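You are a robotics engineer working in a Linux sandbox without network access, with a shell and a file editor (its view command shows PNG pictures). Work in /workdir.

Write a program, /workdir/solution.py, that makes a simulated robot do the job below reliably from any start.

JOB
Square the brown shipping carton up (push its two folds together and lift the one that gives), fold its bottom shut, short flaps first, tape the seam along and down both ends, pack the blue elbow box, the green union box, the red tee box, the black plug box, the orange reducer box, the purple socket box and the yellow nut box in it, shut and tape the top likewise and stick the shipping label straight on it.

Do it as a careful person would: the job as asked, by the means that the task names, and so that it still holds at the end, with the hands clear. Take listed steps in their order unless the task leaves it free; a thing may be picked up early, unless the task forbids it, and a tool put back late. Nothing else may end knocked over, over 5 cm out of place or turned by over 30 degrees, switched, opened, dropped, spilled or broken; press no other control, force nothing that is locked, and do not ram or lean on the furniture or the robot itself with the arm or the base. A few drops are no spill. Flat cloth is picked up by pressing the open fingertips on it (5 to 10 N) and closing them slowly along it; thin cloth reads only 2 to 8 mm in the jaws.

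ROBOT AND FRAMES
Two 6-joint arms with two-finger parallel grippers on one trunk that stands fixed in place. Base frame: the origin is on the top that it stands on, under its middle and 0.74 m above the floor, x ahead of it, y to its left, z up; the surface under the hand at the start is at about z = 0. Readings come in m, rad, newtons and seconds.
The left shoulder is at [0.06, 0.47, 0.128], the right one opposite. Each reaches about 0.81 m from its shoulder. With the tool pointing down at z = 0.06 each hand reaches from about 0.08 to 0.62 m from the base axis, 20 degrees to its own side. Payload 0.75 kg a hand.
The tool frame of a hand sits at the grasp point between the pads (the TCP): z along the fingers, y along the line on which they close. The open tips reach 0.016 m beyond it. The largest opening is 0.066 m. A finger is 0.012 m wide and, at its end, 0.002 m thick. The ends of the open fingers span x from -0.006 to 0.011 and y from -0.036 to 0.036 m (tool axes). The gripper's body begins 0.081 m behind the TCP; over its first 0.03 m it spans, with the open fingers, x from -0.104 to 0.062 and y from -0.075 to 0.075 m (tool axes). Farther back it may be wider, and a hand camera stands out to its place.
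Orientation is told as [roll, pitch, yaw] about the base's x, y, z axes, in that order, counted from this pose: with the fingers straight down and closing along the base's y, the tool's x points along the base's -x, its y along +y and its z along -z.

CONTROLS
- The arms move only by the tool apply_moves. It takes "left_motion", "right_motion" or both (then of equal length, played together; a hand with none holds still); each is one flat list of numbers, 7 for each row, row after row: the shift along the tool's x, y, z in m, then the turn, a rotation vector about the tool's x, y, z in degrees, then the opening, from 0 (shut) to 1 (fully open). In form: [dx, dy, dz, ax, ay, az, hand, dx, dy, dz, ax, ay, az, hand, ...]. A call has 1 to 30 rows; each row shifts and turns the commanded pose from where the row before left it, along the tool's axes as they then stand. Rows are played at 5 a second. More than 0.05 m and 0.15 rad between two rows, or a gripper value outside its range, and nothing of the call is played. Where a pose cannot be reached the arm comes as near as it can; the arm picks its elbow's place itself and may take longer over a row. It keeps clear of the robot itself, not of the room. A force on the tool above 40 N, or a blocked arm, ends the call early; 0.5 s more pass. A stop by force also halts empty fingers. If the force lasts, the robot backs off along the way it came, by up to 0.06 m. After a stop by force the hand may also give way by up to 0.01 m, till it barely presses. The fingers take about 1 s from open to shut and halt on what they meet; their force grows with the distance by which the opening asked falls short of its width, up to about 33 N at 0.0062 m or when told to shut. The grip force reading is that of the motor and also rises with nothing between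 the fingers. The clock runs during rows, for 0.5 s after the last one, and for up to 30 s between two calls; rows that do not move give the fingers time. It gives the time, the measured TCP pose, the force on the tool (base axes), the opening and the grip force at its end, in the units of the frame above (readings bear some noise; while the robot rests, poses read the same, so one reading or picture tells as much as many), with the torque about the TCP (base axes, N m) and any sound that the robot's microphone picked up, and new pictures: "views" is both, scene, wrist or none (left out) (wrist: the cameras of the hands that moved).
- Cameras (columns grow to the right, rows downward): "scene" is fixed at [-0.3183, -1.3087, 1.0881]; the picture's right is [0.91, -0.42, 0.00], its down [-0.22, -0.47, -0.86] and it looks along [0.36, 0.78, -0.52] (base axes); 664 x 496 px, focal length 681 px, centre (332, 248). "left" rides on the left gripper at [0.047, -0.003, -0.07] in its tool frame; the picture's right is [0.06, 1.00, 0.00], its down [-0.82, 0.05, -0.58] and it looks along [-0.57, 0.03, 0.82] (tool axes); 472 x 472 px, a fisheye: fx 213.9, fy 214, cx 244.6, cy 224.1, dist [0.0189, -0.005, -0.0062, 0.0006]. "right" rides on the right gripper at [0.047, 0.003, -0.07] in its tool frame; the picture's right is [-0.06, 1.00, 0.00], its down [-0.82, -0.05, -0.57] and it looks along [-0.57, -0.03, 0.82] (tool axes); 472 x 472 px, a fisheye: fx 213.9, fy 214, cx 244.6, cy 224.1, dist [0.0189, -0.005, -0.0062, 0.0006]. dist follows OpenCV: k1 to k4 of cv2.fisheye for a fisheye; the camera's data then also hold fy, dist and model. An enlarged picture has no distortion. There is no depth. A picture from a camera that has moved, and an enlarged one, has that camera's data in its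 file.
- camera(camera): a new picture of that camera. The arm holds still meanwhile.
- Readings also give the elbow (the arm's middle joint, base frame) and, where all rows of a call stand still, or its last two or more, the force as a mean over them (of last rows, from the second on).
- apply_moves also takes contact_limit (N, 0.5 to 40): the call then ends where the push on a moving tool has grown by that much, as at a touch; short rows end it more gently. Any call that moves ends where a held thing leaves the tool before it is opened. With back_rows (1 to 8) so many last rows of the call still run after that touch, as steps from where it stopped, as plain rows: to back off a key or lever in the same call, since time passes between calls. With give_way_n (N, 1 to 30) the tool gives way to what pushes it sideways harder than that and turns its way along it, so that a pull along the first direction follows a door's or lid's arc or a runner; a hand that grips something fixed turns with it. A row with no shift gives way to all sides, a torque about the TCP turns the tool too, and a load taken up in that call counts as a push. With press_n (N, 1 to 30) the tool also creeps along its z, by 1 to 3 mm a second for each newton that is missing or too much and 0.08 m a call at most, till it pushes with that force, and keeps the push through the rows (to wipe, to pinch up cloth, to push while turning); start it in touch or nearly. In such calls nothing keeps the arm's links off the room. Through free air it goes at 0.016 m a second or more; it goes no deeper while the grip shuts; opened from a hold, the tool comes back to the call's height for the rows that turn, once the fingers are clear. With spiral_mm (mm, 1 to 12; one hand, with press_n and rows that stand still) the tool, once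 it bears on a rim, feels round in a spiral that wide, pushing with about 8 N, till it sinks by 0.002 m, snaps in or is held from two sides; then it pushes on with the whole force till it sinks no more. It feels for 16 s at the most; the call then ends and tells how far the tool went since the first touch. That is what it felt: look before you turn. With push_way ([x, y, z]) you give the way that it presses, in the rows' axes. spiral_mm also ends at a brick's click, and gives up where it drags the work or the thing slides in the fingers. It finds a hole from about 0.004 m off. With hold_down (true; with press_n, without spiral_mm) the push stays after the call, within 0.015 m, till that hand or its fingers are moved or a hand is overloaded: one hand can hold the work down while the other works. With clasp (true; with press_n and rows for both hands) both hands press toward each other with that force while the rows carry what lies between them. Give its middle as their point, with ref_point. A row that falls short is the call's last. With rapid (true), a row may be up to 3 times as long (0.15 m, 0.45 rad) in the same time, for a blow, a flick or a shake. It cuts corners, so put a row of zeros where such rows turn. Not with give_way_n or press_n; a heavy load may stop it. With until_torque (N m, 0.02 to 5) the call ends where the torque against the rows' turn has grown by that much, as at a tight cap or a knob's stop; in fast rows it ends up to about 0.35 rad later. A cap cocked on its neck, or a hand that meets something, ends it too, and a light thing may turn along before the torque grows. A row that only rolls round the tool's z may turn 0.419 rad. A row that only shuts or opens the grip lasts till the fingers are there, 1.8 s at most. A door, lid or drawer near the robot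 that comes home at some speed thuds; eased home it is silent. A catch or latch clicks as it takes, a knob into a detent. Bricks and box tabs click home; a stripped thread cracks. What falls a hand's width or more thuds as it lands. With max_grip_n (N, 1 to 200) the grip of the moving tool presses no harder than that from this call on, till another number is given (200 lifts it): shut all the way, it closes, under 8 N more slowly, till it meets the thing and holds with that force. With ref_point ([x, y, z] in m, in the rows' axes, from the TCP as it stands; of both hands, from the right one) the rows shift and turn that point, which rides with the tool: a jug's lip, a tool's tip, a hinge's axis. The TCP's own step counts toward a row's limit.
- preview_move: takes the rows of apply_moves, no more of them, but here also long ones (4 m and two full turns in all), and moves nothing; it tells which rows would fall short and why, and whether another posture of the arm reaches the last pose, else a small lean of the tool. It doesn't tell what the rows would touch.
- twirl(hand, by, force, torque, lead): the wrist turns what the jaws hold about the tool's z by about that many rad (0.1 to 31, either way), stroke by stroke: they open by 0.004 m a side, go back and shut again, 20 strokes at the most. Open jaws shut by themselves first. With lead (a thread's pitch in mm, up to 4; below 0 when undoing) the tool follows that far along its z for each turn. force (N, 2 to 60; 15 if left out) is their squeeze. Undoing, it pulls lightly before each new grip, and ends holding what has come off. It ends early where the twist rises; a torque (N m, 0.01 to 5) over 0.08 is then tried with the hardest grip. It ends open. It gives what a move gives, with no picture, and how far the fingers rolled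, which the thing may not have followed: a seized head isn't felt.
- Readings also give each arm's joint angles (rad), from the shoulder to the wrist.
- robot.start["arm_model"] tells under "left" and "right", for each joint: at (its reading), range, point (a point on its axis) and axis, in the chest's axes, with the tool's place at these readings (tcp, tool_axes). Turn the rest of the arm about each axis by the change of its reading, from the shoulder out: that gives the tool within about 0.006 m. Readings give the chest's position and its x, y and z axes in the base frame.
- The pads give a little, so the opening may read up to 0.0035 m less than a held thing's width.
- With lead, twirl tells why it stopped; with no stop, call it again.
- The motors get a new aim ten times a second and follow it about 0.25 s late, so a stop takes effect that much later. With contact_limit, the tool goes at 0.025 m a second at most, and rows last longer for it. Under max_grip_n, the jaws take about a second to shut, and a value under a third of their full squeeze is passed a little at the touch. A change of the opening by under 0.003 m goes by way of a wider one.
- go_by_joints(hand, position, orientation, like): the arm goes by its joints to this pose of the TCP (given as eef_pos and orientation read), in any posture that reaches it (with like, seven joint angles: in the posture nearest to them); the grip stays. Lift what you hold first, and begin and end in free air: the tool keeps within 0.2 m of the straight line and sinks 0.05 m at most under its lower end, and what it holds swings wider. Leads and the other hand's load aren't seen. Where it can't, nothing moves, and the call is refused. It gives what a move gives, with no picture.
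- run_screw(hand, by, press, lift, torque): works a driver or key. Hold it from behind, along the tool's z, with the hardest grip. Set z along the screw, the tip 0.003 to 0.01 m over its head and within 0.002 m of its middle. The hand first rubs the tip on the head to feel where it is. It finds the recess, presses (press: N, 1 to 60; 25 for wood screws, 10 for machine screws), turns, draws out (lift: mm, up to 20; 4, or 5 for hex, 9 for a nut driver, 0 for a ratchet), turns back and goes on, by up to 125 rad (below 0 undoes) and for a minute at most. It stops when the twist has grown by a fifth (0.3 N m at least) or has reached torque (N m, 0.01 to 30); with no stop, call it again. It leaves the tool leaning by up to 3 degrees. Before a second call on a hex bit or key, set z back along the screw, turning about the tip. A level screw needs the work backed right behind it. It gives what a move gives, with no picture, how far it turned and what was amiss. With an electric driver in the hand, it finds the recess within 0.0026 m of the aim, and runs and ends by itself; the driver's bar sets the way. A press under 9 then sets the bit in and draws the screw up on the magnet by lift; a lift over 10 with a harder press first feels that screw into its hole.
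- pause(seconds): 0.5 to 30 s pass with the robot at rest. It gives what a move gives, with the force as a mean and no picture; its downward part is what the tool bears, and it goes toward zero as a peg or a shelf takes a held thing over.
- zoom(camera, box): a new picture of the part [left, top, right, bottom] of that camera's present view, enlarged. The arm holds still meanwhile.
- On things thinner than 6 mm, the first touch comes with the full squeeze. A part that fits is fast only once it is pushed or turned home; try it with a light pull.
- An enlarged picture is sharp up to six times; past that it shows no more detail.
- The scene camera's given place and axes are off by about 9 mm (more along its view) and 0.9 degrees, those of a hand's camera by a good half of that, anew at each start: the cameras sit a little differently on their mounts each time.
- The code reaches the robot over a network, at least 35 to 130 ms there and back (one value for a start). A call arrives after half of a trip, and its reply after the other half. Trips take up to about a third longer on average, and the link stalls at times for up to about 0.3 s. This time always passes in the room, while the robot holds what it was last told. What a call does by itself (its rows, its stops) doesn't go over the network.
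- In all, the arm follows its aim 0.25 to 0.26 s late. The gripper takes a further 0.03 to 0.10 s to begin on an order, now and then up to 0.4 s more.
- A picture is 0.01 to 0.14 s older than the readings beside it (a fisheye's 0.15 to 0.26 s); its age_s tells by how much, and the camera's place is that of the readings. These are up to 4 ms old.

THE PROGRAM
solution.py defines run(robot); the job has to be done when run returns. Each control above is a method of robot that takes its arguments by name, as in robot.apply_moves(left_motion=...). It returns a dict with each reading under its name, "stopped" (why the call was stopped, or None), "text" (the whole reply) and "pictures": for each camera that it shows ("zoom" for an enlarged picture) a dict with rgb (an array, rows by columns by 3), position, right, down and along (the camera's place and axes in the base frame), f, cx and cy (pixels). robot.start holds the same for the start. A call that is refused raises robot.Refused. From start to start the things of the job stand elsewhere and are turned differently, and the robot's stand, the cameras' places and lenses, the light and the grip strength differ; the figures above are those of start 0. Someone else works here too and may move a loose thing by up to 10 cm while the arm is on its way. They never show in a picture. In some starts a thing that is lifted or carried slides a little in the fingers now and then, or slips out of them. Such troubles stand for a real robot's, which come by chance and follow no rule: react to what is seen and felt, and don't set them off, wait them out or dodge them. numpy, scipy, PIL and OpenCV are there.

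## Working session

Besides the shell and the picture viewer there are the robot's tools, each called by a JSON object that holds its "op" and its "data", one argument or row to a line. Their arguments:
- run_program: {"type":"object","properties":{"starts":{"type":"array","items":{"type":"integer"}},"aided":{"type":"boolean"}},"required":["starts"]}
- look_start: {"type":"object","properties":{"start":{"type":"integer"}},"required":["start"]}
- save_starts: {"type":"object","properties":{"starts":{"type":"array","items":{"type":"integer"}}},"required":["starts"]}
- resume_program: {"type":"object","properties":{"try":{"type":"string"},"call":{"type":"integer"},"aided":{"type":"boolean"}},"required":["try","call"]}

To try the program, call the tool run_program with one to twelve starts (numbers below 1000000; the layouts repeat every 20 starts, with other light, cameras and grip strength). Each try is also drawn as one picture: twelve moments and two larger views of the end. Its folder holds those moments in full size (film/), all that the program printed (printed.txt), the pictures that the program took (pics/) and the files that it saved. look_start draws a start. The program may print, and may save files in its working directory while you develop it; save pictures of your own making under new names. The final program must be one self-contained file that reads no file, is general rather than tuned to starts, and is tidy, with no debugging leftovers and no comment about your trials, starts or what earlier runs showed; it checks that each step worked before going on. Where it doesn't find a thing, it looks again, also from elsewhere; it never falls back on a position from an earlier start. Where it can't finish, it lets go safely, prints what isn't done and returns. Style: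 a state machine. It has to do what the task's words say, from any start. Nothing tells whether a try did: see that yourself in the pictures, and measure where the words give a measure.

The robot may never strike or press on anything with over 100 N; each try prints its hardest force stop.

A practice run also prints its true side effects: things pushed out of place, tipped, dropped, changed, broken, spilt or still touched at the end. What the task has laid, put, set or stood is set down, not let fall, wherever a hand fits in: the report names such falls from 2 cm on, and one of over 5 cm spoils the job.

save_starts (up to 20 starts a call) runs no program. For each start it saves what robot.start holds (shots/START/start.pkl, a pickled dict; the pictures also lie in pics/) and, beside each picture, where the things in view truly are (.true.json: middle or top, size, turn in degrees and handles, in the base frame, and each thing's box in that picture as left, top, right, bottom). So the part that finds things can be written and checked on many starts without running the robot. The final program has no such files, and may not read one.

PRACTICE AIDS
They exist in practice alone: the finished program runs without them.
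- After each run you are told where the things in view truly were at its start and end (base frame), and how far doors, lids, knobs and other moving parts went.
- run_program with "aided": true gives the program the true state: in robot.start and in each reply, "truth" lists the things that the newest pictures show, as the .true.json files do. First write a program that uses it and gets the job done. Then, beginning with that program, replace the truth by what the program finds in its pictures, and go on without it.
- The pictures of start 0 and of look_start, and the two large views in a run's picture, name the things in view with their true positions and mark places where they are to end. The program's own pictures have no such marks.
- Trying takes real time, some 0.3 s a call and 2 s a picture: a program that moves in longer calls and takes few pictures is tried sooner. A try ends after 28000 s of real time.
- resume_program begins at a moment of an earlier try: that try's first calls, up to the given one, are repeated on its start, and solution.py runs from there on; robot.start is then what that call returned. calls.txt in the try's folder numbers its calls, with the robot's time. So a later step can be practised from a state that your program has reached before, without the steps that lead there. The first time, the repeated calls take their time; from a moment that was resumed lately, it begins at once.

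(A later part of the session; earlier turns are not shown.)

View /workdir/tmp/m1.png

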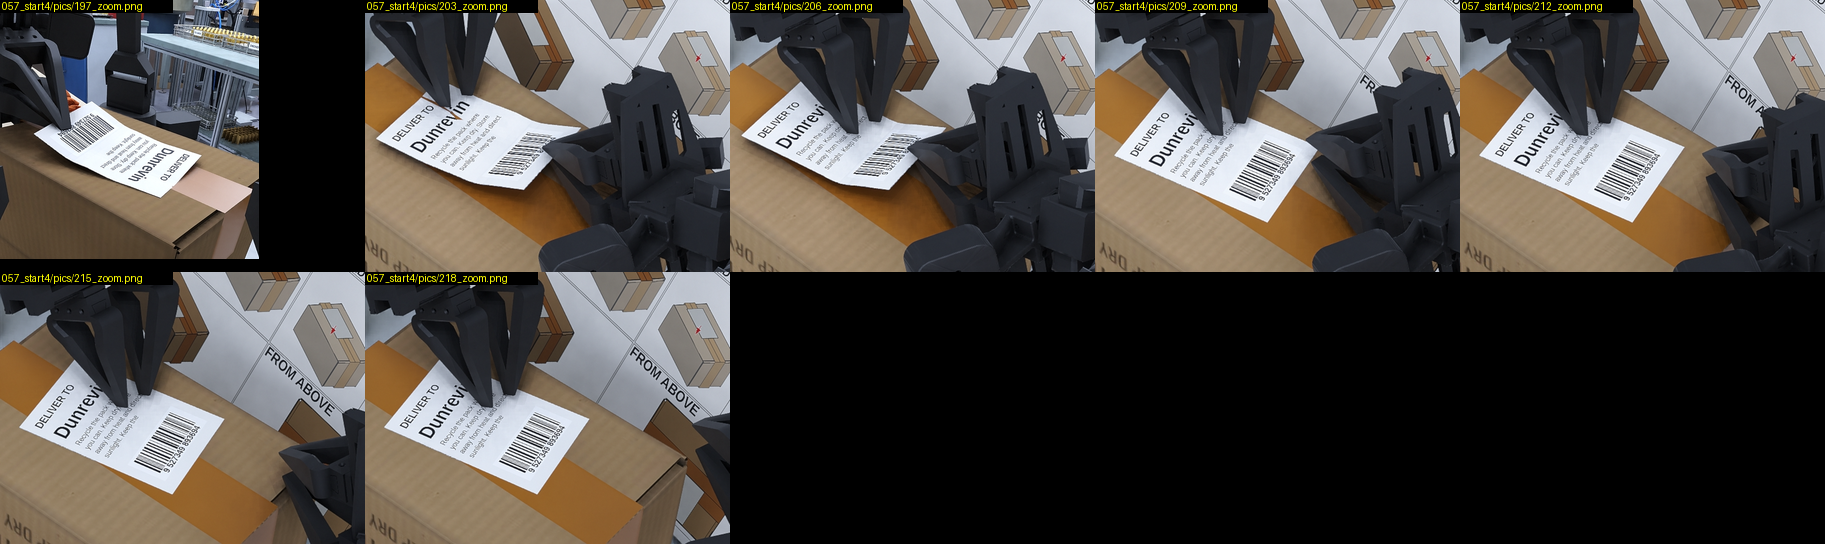

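```bash
cd /workdir && ls -la . dev && wc -l dev/*.py
```

```text
.:
total 80
drwxr-xr-x  8 agent agent  4096 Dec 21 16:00 .
drwxr-xr-x 22 root  root   4096 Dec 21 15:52 ..
drwxr-xr-x  2 agent agent  4096 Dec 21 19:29 dev
drwxr-xr-x  2 agent agent  4096 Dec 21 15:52 pics
drwxr-xr-x 60 agent agent  4096 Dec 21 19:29 runs
drwxr-xr-x 22 agent agent  4096 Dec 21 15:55 shots
-rw-r--r--  1 agent agent 35290 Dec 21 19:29 solution.py
drwxr-xr-x  3 agent agent  4096 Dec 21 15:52 start0
drwxr-xr-x  2 agent agent  4096 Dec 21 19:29 tmp

dev:
total 200
drwxr-xr-x 2 agent agent  4096 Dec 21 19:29 .
drwxr-xr-x 8 agent agent  4096 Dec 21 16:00 ..
-rw-r--r-- 1 agent agent  1022 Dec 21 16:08 a1.py
-rw-r--r-- 1 agent agent  3496 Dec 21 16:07 a2.py
-rw-r--r-- 1 agent agent  1815 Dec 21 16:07 a3.py
-rw-r--r-- 1 agent agent 11316 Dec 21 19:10 base.py
-rw-r--r-- 1 agent agent 16165 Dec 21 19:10 cartlib.py
-rw-r--r-- 1 agent agent   831 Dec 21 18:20 coll.py
-rw-r--r-- 1 agent agent  1250 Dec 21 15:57 e1.py
-rw-r--r-- 1 agent agent  1216 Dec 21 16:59 e10.py
-rw-r--r-- 1 agent agent  1722 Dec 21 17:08 e11.py
-rw-r--r-- 1 agent agent  1650 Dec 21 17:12 e12.py
-rw-r--r-- 1 agent agent  1562 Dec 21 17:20 e13.py
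-rw-r--r-- 1 agent agent   842 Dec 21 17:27 e14.py
-rw-r--r-- 1 agent agent   251 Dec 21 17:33 e15.py
-rw-r--r-- 1 agent agent   144 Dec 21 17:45 e16.py
-rw-r--r-- 1 agent agent   844 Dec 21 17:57 e17.py
-rw-r--r-- 1 agent agent   895 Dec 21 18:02 e18.py
-rw-r--r-- 1 agent agent  1333 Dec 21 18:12 e19.py
-rw-r--r-- 1 agent agent  1550 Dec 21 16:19 e2.py
-rw-r--r-- 1 agent agent  1108 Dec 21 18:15 e20.py
-rw-r--r-- 1 agent agent   363 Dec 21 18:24 e21.py
-rw-r--r-- 1 agent agent  1083 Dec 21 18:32 e22.py
-rw-r--r-- 1 agent agent   153 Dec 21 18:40 e23.py
-rw-r--r-- 1 agent agent   871 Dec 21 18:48 e24.py
-rw-r--r-- 1 agent agent   698 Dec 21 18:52 e25.py
-rw-r--r-- 1 agent agent   262 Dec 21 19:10 e26.py
-rw-r--r-- 1 agent agent   863 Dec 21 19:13 e27.py
-rw-r--r-- 1 agent agent  1503 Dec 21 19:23 e28.py
-rw-r--r-- 1 agent agent  1558 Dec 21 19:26 e29.py
-rw-r--r-- 1 agent agent  1647 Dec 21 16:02 e3.py
-rw-r--r-- 1 agent agent  2064 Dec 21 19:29 e30.py
-rw-r--r-- 1 agent agent   927 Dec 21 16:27 e4.py
-rw-r--r-- 1 agent agent   785 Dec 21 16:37 e5.py
-rw-r--r-- 1 agent agent  1152 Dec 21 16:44 e6.py
-rw-r--r-- 1 agent agent   696 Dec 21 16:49 e7.py
-rw-r--r-- 1 agent agent  1155 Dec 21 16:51 e8.py
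-rw-r--r-- 1 agent agent   797 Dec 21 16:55 e9.py
-rw-r--r-- 1 agent agent  5745 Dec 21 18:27 gunlib.py
-rwxr-xr-x 1 agent agent   247 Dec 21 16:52 l.sh
-rw-r--r-- 1 agent agent  1289 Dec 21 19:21 mock.py
-rw-r--r-- 1 agent agent   862 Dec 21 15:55 mont.py
-rw-r--r-- 1 agent agent  1536 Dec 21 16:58 top.py
-rwxr-xr-x 1 agent agent   246 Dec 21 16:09 v.sh
   19 dev/a1.py
   59 dev/a2.py
   29 dev/a3.py
  208 dev/base.py
  228 dev/cartlib.py
    9 dev/coll.py
   29 dev/e1.py
   19 dev/e10.py
   27 dev/e11.py
   26 dev/e12.py
   25 dev/e13.py
   14 dev/e14.py
    7 dev/e15.py
    3 dev/e16.py
   13 dev/e17.py
   14 dev/e18.py
   20 dev/e19.py
   28 dev/e2.py
   16 dev/e20.py
    5 dev/e21.py
   14 dev/e22.py
    3 dev/e23.py
    9 dev/e24.py
    7 dev/e25.py
    3 dev/e26.py
   12 dev/e27.py
   15 dev/e28.py
   17 dev/e29.py
   29 dev/e3.py
   21 dev/e30.py
   14 dev/e4.py
   16 dev/e5.py
   20 dev/e6.py
   13 dev/e7.py
   16 dev/e8.py
   12 dev/e9.py
   80 dev/gunlib.py
   23 dev/mock.py
   17 dev/mont.py
   25 dev/top.py
 1164 total
```

```bash
cd /workdir && cat dev/base.py
```

```text
import numpy as np, cv2, pickle, json
from scipy.spatial.transform import Rotation as Rot
np.set_printoptions(precision=4,suppress=True,linewidth=200)
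R0=np.diag([-1.,1.,-1.])
def rpy2R(o): return Rot.from_euler('xyz',o).as_matrix()@R0
def R2rpy(R): return Rot.from_matrix(R@R0.T).as_euler('xyz')
def rv(v): return Rot.from_rotvec(np.asarray(v,float)).as_matrix()
def rlog(R): return Rot.from_matrix(R).as_rotvec()
def unit(v): v=np.asarray(v,float); return v/np.linalg.norm(v)
def frame(z,y):
    z=unit(z); y=np.asarray(y,float); y=unit(y-z*(y@z)); return np.column_stack([np.cross(y,z),y,z])
def Rz(a): return rv([0,0,a])
def Ry(a): return rv([0,a,0])
def Rx(a): return rv([a,0,0])
D=np.pi/180
class Bot:
    def __init__(s,robot):
        s.r=robot; s.last=robot.start
        s.cmd={h:[*s.pose(h),min(1,robot.start[h+'_width']/0.066)] for h in('left','right')}
    def pose(s,h): return np.array(s.last[h+'_eef_pos']),rpy2R(s.last[h+'_orientation'])
    def rows(s,h,way):
        p,R,g=s.cmd[h]; out=[]
        for q,Q,gg in way:
            out.append([*(R.T@(q-p)),*np.degrees(rlog(R.T@Q)),gg]); p,R=q,Q
        return out
    def line(s,a,b,n):
        w=rlog(a[1].T@b[1])
        return [(a[0]+(b[0]-a[0])*k/n,a[1]@rv(w*k/n),b[2]) for k in range(1,n+1)]
    def play(s,ways,**kw):
        n=len(next(iter(ways.values())))
        for i in range(0,n,30):
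            a={h+'_motion':[float(x) for r in s.rows(h,w[i:i+30]) for x in r] for h,w in ways.items()}
            s.last=s.r.apply_moves(views='none',**a,**kw)
            for h,w in ways.items(): s.cmd[h]=list(w[i:i+30][-1])
            if s.last['stopped']:
                print('STOP',s.last['stopped']); 
                for h in ways: s.cmd[h][:2]=s.pose(h)
                break
        return s.last
    def go(s,step=0.03,turn=0.12,kw={},**t):
        T={}
        for h,v in t.items():
            c=s.cmd[h]; v=list(v)+[None]*(3-len(v))
            T[h]=[c[0] if v[0] is None else np.asarray(v[0],float),c[1] if v[1] is None else v[1],c[2] if v[2] is None else v[2]]
        n=max(max(int(np.ceil(np.linalg.norm(T[h][0]-s.cmd[h][0])/step)),int(np.ceil(np.linalg.norm(rlog(s.cmd[h][1].T@T[h][1]))/turn)),1) for h in T)
        return s.play({h:s.line(s.cmd[h],T[h],n) for h in T},**kw)
    def show(s,h,tag=''):
        p,R=s.pose(h); c=s.cmd[h]
        print(tag,h,'t',s.last['time_s'],'p',p,'err mm',((p-c[0])*1000).round(1),'rot',np.degrees(rlog(R@c[1].T)).round(1),'F',s.last[h+'_contact_force'],'w',s.last[h+'_width'],'gf',s.last[h+'_grasp_force'],'q',s.last[h+'_joint angles'])
    def truth(s,rep=None):
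        rep=rep or s.last
        t=rep.get('truth') or []
        if isinstance(t,dict): t=t.get('things',t)
        return {x['name']:x for x in t}
def project(c,P):
    P=np.atleast_2d(P)-c['position']; x=P@c['right']; y=P@c['down']; z=P@c['along']
    if c.get('model')=='fisheye':
        r=np.hypot(x,y)+1e-12; t=np.arctan2(r,z); k=c['dist']; td=t*(1+k[0]*t**2+k[1]*t**4+k[2]*t**6+k[3]*t**8)
        return np.column_stack([c['cx']+c['f']*td*x/r,c['cy']+c['fy']*td*y/r])
    return np.column_stack([c['cx']+c['f']*x/z,c['cy']+c['f']*y/z])
def zoom_at(b,camname,cam,P,half):
    u=project(cam,P)[0]; H,W=cam['rgb'].shape[:2]
    d=np.linalg.norm(np.asarray(P)-cam['position']); r=cam['f']*half/d; rw=r*W/H
    box=[max(0,u[0]-rw),max(0,u[1]-r),min(W,u[0]+rw),min(H,u[1]+r)]
    return b.r.zoom(camera=camname,box=[int(round(x)) for x in box])['pictures']['zoom']
UP,FORE,HAND=np.hypot(0.0596,0.3),0.3,0.1997
BEND=np.arctan2(0.0596,0.3)
SIDE={'left':1,'right':-1}
LO=np.array([-3.054,-1.815,0.035,-3.054,-1.832,-3.054]); HI=np.array([3.054,1.2217,3.106,3.054,2.199,3.054])
def shoulder(h): return np.array([0.06,0.47*SIDE[h],0.128])
def q_read(h,q7):
    q=np.array(q7,float)[[0,1,3,4,5,6]]
    if h=='left': q[[0,3,5]]*=-1
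    return q
def q_write(h,q):
    q=np.array(q,float)
    if h=='left': q[[0,3,5]]*=-1
    return [q[0],q[1],0.0,q[2],q[3],q[4],q[5]]
def fk(h,q,full=False):
    S=shoulder(h); R1=Rz(q[0]); R2=R1@Ry(q[1]); E=S+R2@np.array([0.0596,0,0.3]); R3=R2@Ry(q[2]); W=E+R3[:,2]*FORE
    R4=R3@Rz(q[3]); R5=R4@Ry(q[4]); R=R5@Rz(q[5]); p=W+R[:,2]*HAND
    if full: return p,R,[S,S,E,W,W,W],[R1[:,2],R2[:,1],R3[:,1],R4[:,2],R5[:,1],R[:,2]]
    return p,R
def ik(h,p,R,near=None):
    W=np.asarray(p)-R[:,2]*HAND-shoulder(h); r=np.hypot(W[0],W[1]); d=np.hypot(r,W[2])
    if d>UP+FORE-0.002 or d<0.05: return None
    q0=np.arctan2(W[1],W[0]); e=np.arccos((d*d-UP*UP-FORE*FORE)/(2*UP*FORE))
    q1=np.arctan2(r,W[2])-np.arctan2(FORE*np.sin(e),UP+FORE*np.cos(e))-BEND; q2=e+BEND
    M=(Rz(q0)@Ry(q1+q2)).T@R
    a=np.arctan2(M[1,2],M[0,2]); b=np.arccos(np.clip(M[2,2],-1,1)); c=np.arctan2(M[2,1],-M[2,0])
    wrap=lambda x:(x+np.pi)%(2*np.pi)-np.pi
    S=[np.array([q0,q1,q2,a,b,c]),np.array([q0,q1,q2,wrap(a+np.pi),-b,wrap(c+np.pi)])]
    if near is None: return S[0]
    return min(S,key=lambda q:np.abs(q-near).sum())
def margin(q): return -1 if q is None else min((q-LO).min(),(HI-q).min(),0.04+3*(0.12+(0.32*np.sin(q[1])-0.02)*max(0,-np.sin(q[0]))))
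def _check(s,ways):
    for h,w in ways.items():
        q=q_read(h,s.last[h+'_joint angles'])
        for k,(p,R,g) in enumerate(w):
            n=ik(h,p,R,q)
            if margin(n)<0.01 or np.abs(n-q).max()>1.2: print('IK PROBLEM',h,k,p,n,q); raise RuntimeError('ik')
            q=n
_play=Bot.play
def _p(s,ways,**kw): _check(s,ways); return _play(s,ways,**kw)
Bot.play=_p
def _jump(s,h,p,R,like=None):
    q=ik(h,p,R,like); assert margin(q)>0,(h,p,q)
    s.last=s.r.go_by_joints(hand=h,position=[float(x) for x in p],orientation=[float(x) for x in R2rpy(R)],like=[float(x) for x in q_write(h,q)])
    s.cmd[h][:2]=np.array(p,float),R
    if s.last['stopped']: print('STOP',s.last['stopped'])
Bot.jump=_jump
def _state(s,tag='',cam='scene',short=True):
    r=s.r.camera(camera=cam); T=s.truth(r)
    c=T.get('brown shipping carton')
    print(tag,'t=%.1f'%s.last['time_s'],c and (c['centre'],c['yaw'],c['tilt']),T.get('brown shipping carton inside',{}).get('top'),{n[22:].replace(' flap','').replace('bottom','B').replace('top','T').replace('wall','W'):t['now'] for n,t in T.items() if 'now' in t})
    return T
Bot.state=_state
Z=np.array([0,0,1.])
LOAD={'left':0,'right':0}
def torques(h,q):
    p,R,pts,ax=fk(h,q,True); S,E,W=pts[0],pts[2],pts[3]
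    ms=[(0.8,(S+E)/2,1),(0.7,(E+W)/2,2),(0.9,W+R@np.array([-0.01,0,0.08]),5),(LOAD[h],p+R@np.array([0.07,0,-0.03]),5)]
    return np.array([sum(np.cross(c-pts[j],[0,0,-9.81*m])@ax[j] for m,c,l in ms if l>=j) for j in range(6)])
def lag(h,q,way):
    t=torques(h,q)
    pos=np.array([-4,-4.3+t[1],-6.5+0.83*t[2],-5,-5.5+6*t[4],-4.5]); neg=np.array([4,11.1+4.7*t[1],1.2+3.8*t[2],5,5.8+6*t[4],4.2])
    return (pos*(1+way)+neg*(1-way))/2000
class Bot2(Bot):
    def __init__(s,robot):
        Bot.__init__(s,robot); s.des={h:list(s.cmd[h]) for h in SIDE}
        s.q={h:ik(h,*s.pose(h),q_read(h,s.last[h+'_joint angles'])) for h in SIDE}; s.way={h:np.zeros(6) for h in SIDE}
        s.log=open('log.txt','w'); s.sc=robot.start['pictures'].get('scene')
    def say(s,*a): print(*a,file=s.log,flush=True)
    def mv(s,step=0.02,turn=0.1,kw={},**t):
        N=max(len(w) for w in t.values()); out={h:[] for h in t}
        for i in range(N):
            T={}
            for h,w in t.items():
                c=s.des[h]; v=list(w[i]) if i<len(w) else []; v+=[None]*(3-len(v))
                T[h]=[c[0] if v[0] is None else np.asarray(v[0],float),c[1] if v[1] is None else v[1],c[2] if v[2] is None else v[2]]
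            n=max(max(int(np.ceil(np.linalg.norm(T[h][0]-s.des[h][0])/step-1e-6)),int(np.ceil(np.linalg.norm(rlog(s.des[h][1].T@T[h][1]))/turn-1e-6)),1) for h in T)
            for h in T:
                for p,R,g in s.line(s.des[h],T[h],n):
                    q=ik(h,p,R,s.q[h])
                    if margin(q)<0.04: raise RuntimeError(f'ik {h} {p} {q}')
                    s.way[h]=np.clip(s.way[h]+(q-s.q[h])/0.002,-1,1); s.q[h]=q
                    out[h].append((*fk(h,q-lag(h,q,s.way[h])),g))
                s.des[h]=T[h]
        r=s.play(out,**kw)
        if r['stopped']: s.resync()
        return r
    def hop(s,h,p,R,like=None):
        q=ik(h,p,R,like); assert margin(q)>0.04,(h,p,q)
        s.way[h]=np.clip((q-s.q[h])/0.002,-1,1); s.q[h]=q
        s.jump(h,*fk(h,q-lag(h,q,s.way[h])),q); s.des[h][:2]=np.array(p,float),R
        if s.last['stopped']: s.resync()
    def resync(s):
        for h in SIDE: s.cmd[h][:2]=s.pose(h); s.des[h][:2]=s.pose(h); s.q[h]=ik(h,*s.pose(h),s.q[h]); s.way[h][:]=0
    def err(s,h): return s.pose(h)[0]-s.des[h][0]
    def sh(s,tag=''):
        s.say(tag,' | '.join('%s e%s F%s w%.1f'%(h[0],(s.err(h)*1000).round(),np.round(s.last[h+'_contact_force']),s.last[h+'_width']*1000) for h in SIDE))
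    def st(s,tag='',cam='scene'):
        r=s.r.camera(camera=cam); T=s.truth(r); c=T.get('brown shipping carton')
        s.say(tag,'#%s'%s.r._n,c and (c['centre'],c['yaw'],c['tilt']),' '.join('%s=%d'%(n[22:].replace(' flap','').replace('bottom','B').replace('top','T').replace('wall','W').replace(' ',''),t['now']) for n,t in sorted(T.items()) if 'now' in t))
        s.T=T; return T
    def zm(s,P,half): return zoom_at(s,'scene',s.sc,P,half)
def tipR(lean_dir,lean,ydir):
    return frame(-Z*np.cos(lean)+unit(lean_dir)*np.sin(lean),ydir)
def tip(P,R): return P-R[:,2]*0.016
def _brief(s,tag=''):
    T=s.truth(); c=T.get('brown shipping carton')
    s.say(tag,'t%.1f'%s.last['time_s'],' '.join('%s e%s F%s'%(h[0],(s.err(h)*1000).round().astype(int),np.round(s.last[h+'_contact_force']).astype(int)) for h in SIDE),c and (c['centre'],c['yaw'],c['tilt']),[t['now'] for n,t in sorted(T.items()) if n.endswith('wall')][-1:])
Bot2.br=_brief
def jrows(h,qs,step=0.025,turn=0.11):
    out=[]
    for a,c in zip(qs,qs[1:]):
        legs=[a,c]
        if a[4]*c[4]<0:
            t=a[4]/(a[4]-c[4]); m=a+(c-a)*t; e=np.eye(6)[4]*np.sign(a[4]); legs=[a,m+min(0.2,abs(a[4]))*e,m-min(0.2,abs(c[4]))*e,c]
        for u,v in zip(legs,legs[1:]):
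            n=1
            while True:
                Q=[u+(v-u)*k/n for k in range(n+1)]; F=[fk(h,q) for q in Q]
                if all(np.linalg.norm(f[0]-g[0])<step and np.linalg.norm(rlog(f[1].T@g[1]))<turn for f,g in zip(F,F[1:])) and np.abs(v-u).max()/n<0.16: break
                n+=1
            out+=Q[1:]
    return out
def _jgo(s,h,qs,**kw):
    out=[]
    for q in jrows(h,[s.q[h]]+list(qs),**kw):
        s.way[h]=np.clip(s.way[h]+(q-s.q[h])/0.002,-1,1); s.q[h]=q; out.append((*fk(h,q-lag(h,q,s.way[h])),s.des[h][2]))
    s.des[h][:2]=fk(h,s.q[h]); r=_play(s,{h:out})
    if r['stopped']: s.resync()
    s.say('jgo',h,len(out),(q_read(h,r[h+'_joint angles'])-s.q[h]).round(2),r['stopped'] or '')
Bot2.jgo=_jgo
def _hop2(s,h,p,R,like=None):
    q=ik(h,p,R,like); assert margin(q)>0.04,(h,p,q); s.jgo(h,[q])
Bot2.hop2=_hop2
_play0=_play
def _play(s,ways,**kw):
    out={h:[] for h in ways}; prev={h:s.cmd[h] for h in ways}
    for row in zip(*ways.values()):
        n=max(1,*[int(np.ceil(max(np.linalg.norm(r[0]-prev[h][0])/0.046,np.linalg.norm(rlog(prev[h][1].T@r[1]))/0.145))) for h,r in zip(ways,row)])
        for h,r in zip(ways,row): out[h]+=s.line(prev[h],r,n); prev[h]=r
    return _play0(s,out,**kw)
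_play1=_play
def _play(s,ways,**kw):
    r=_play1(s,ways,**kw); assert not r['stopped']; return r
```

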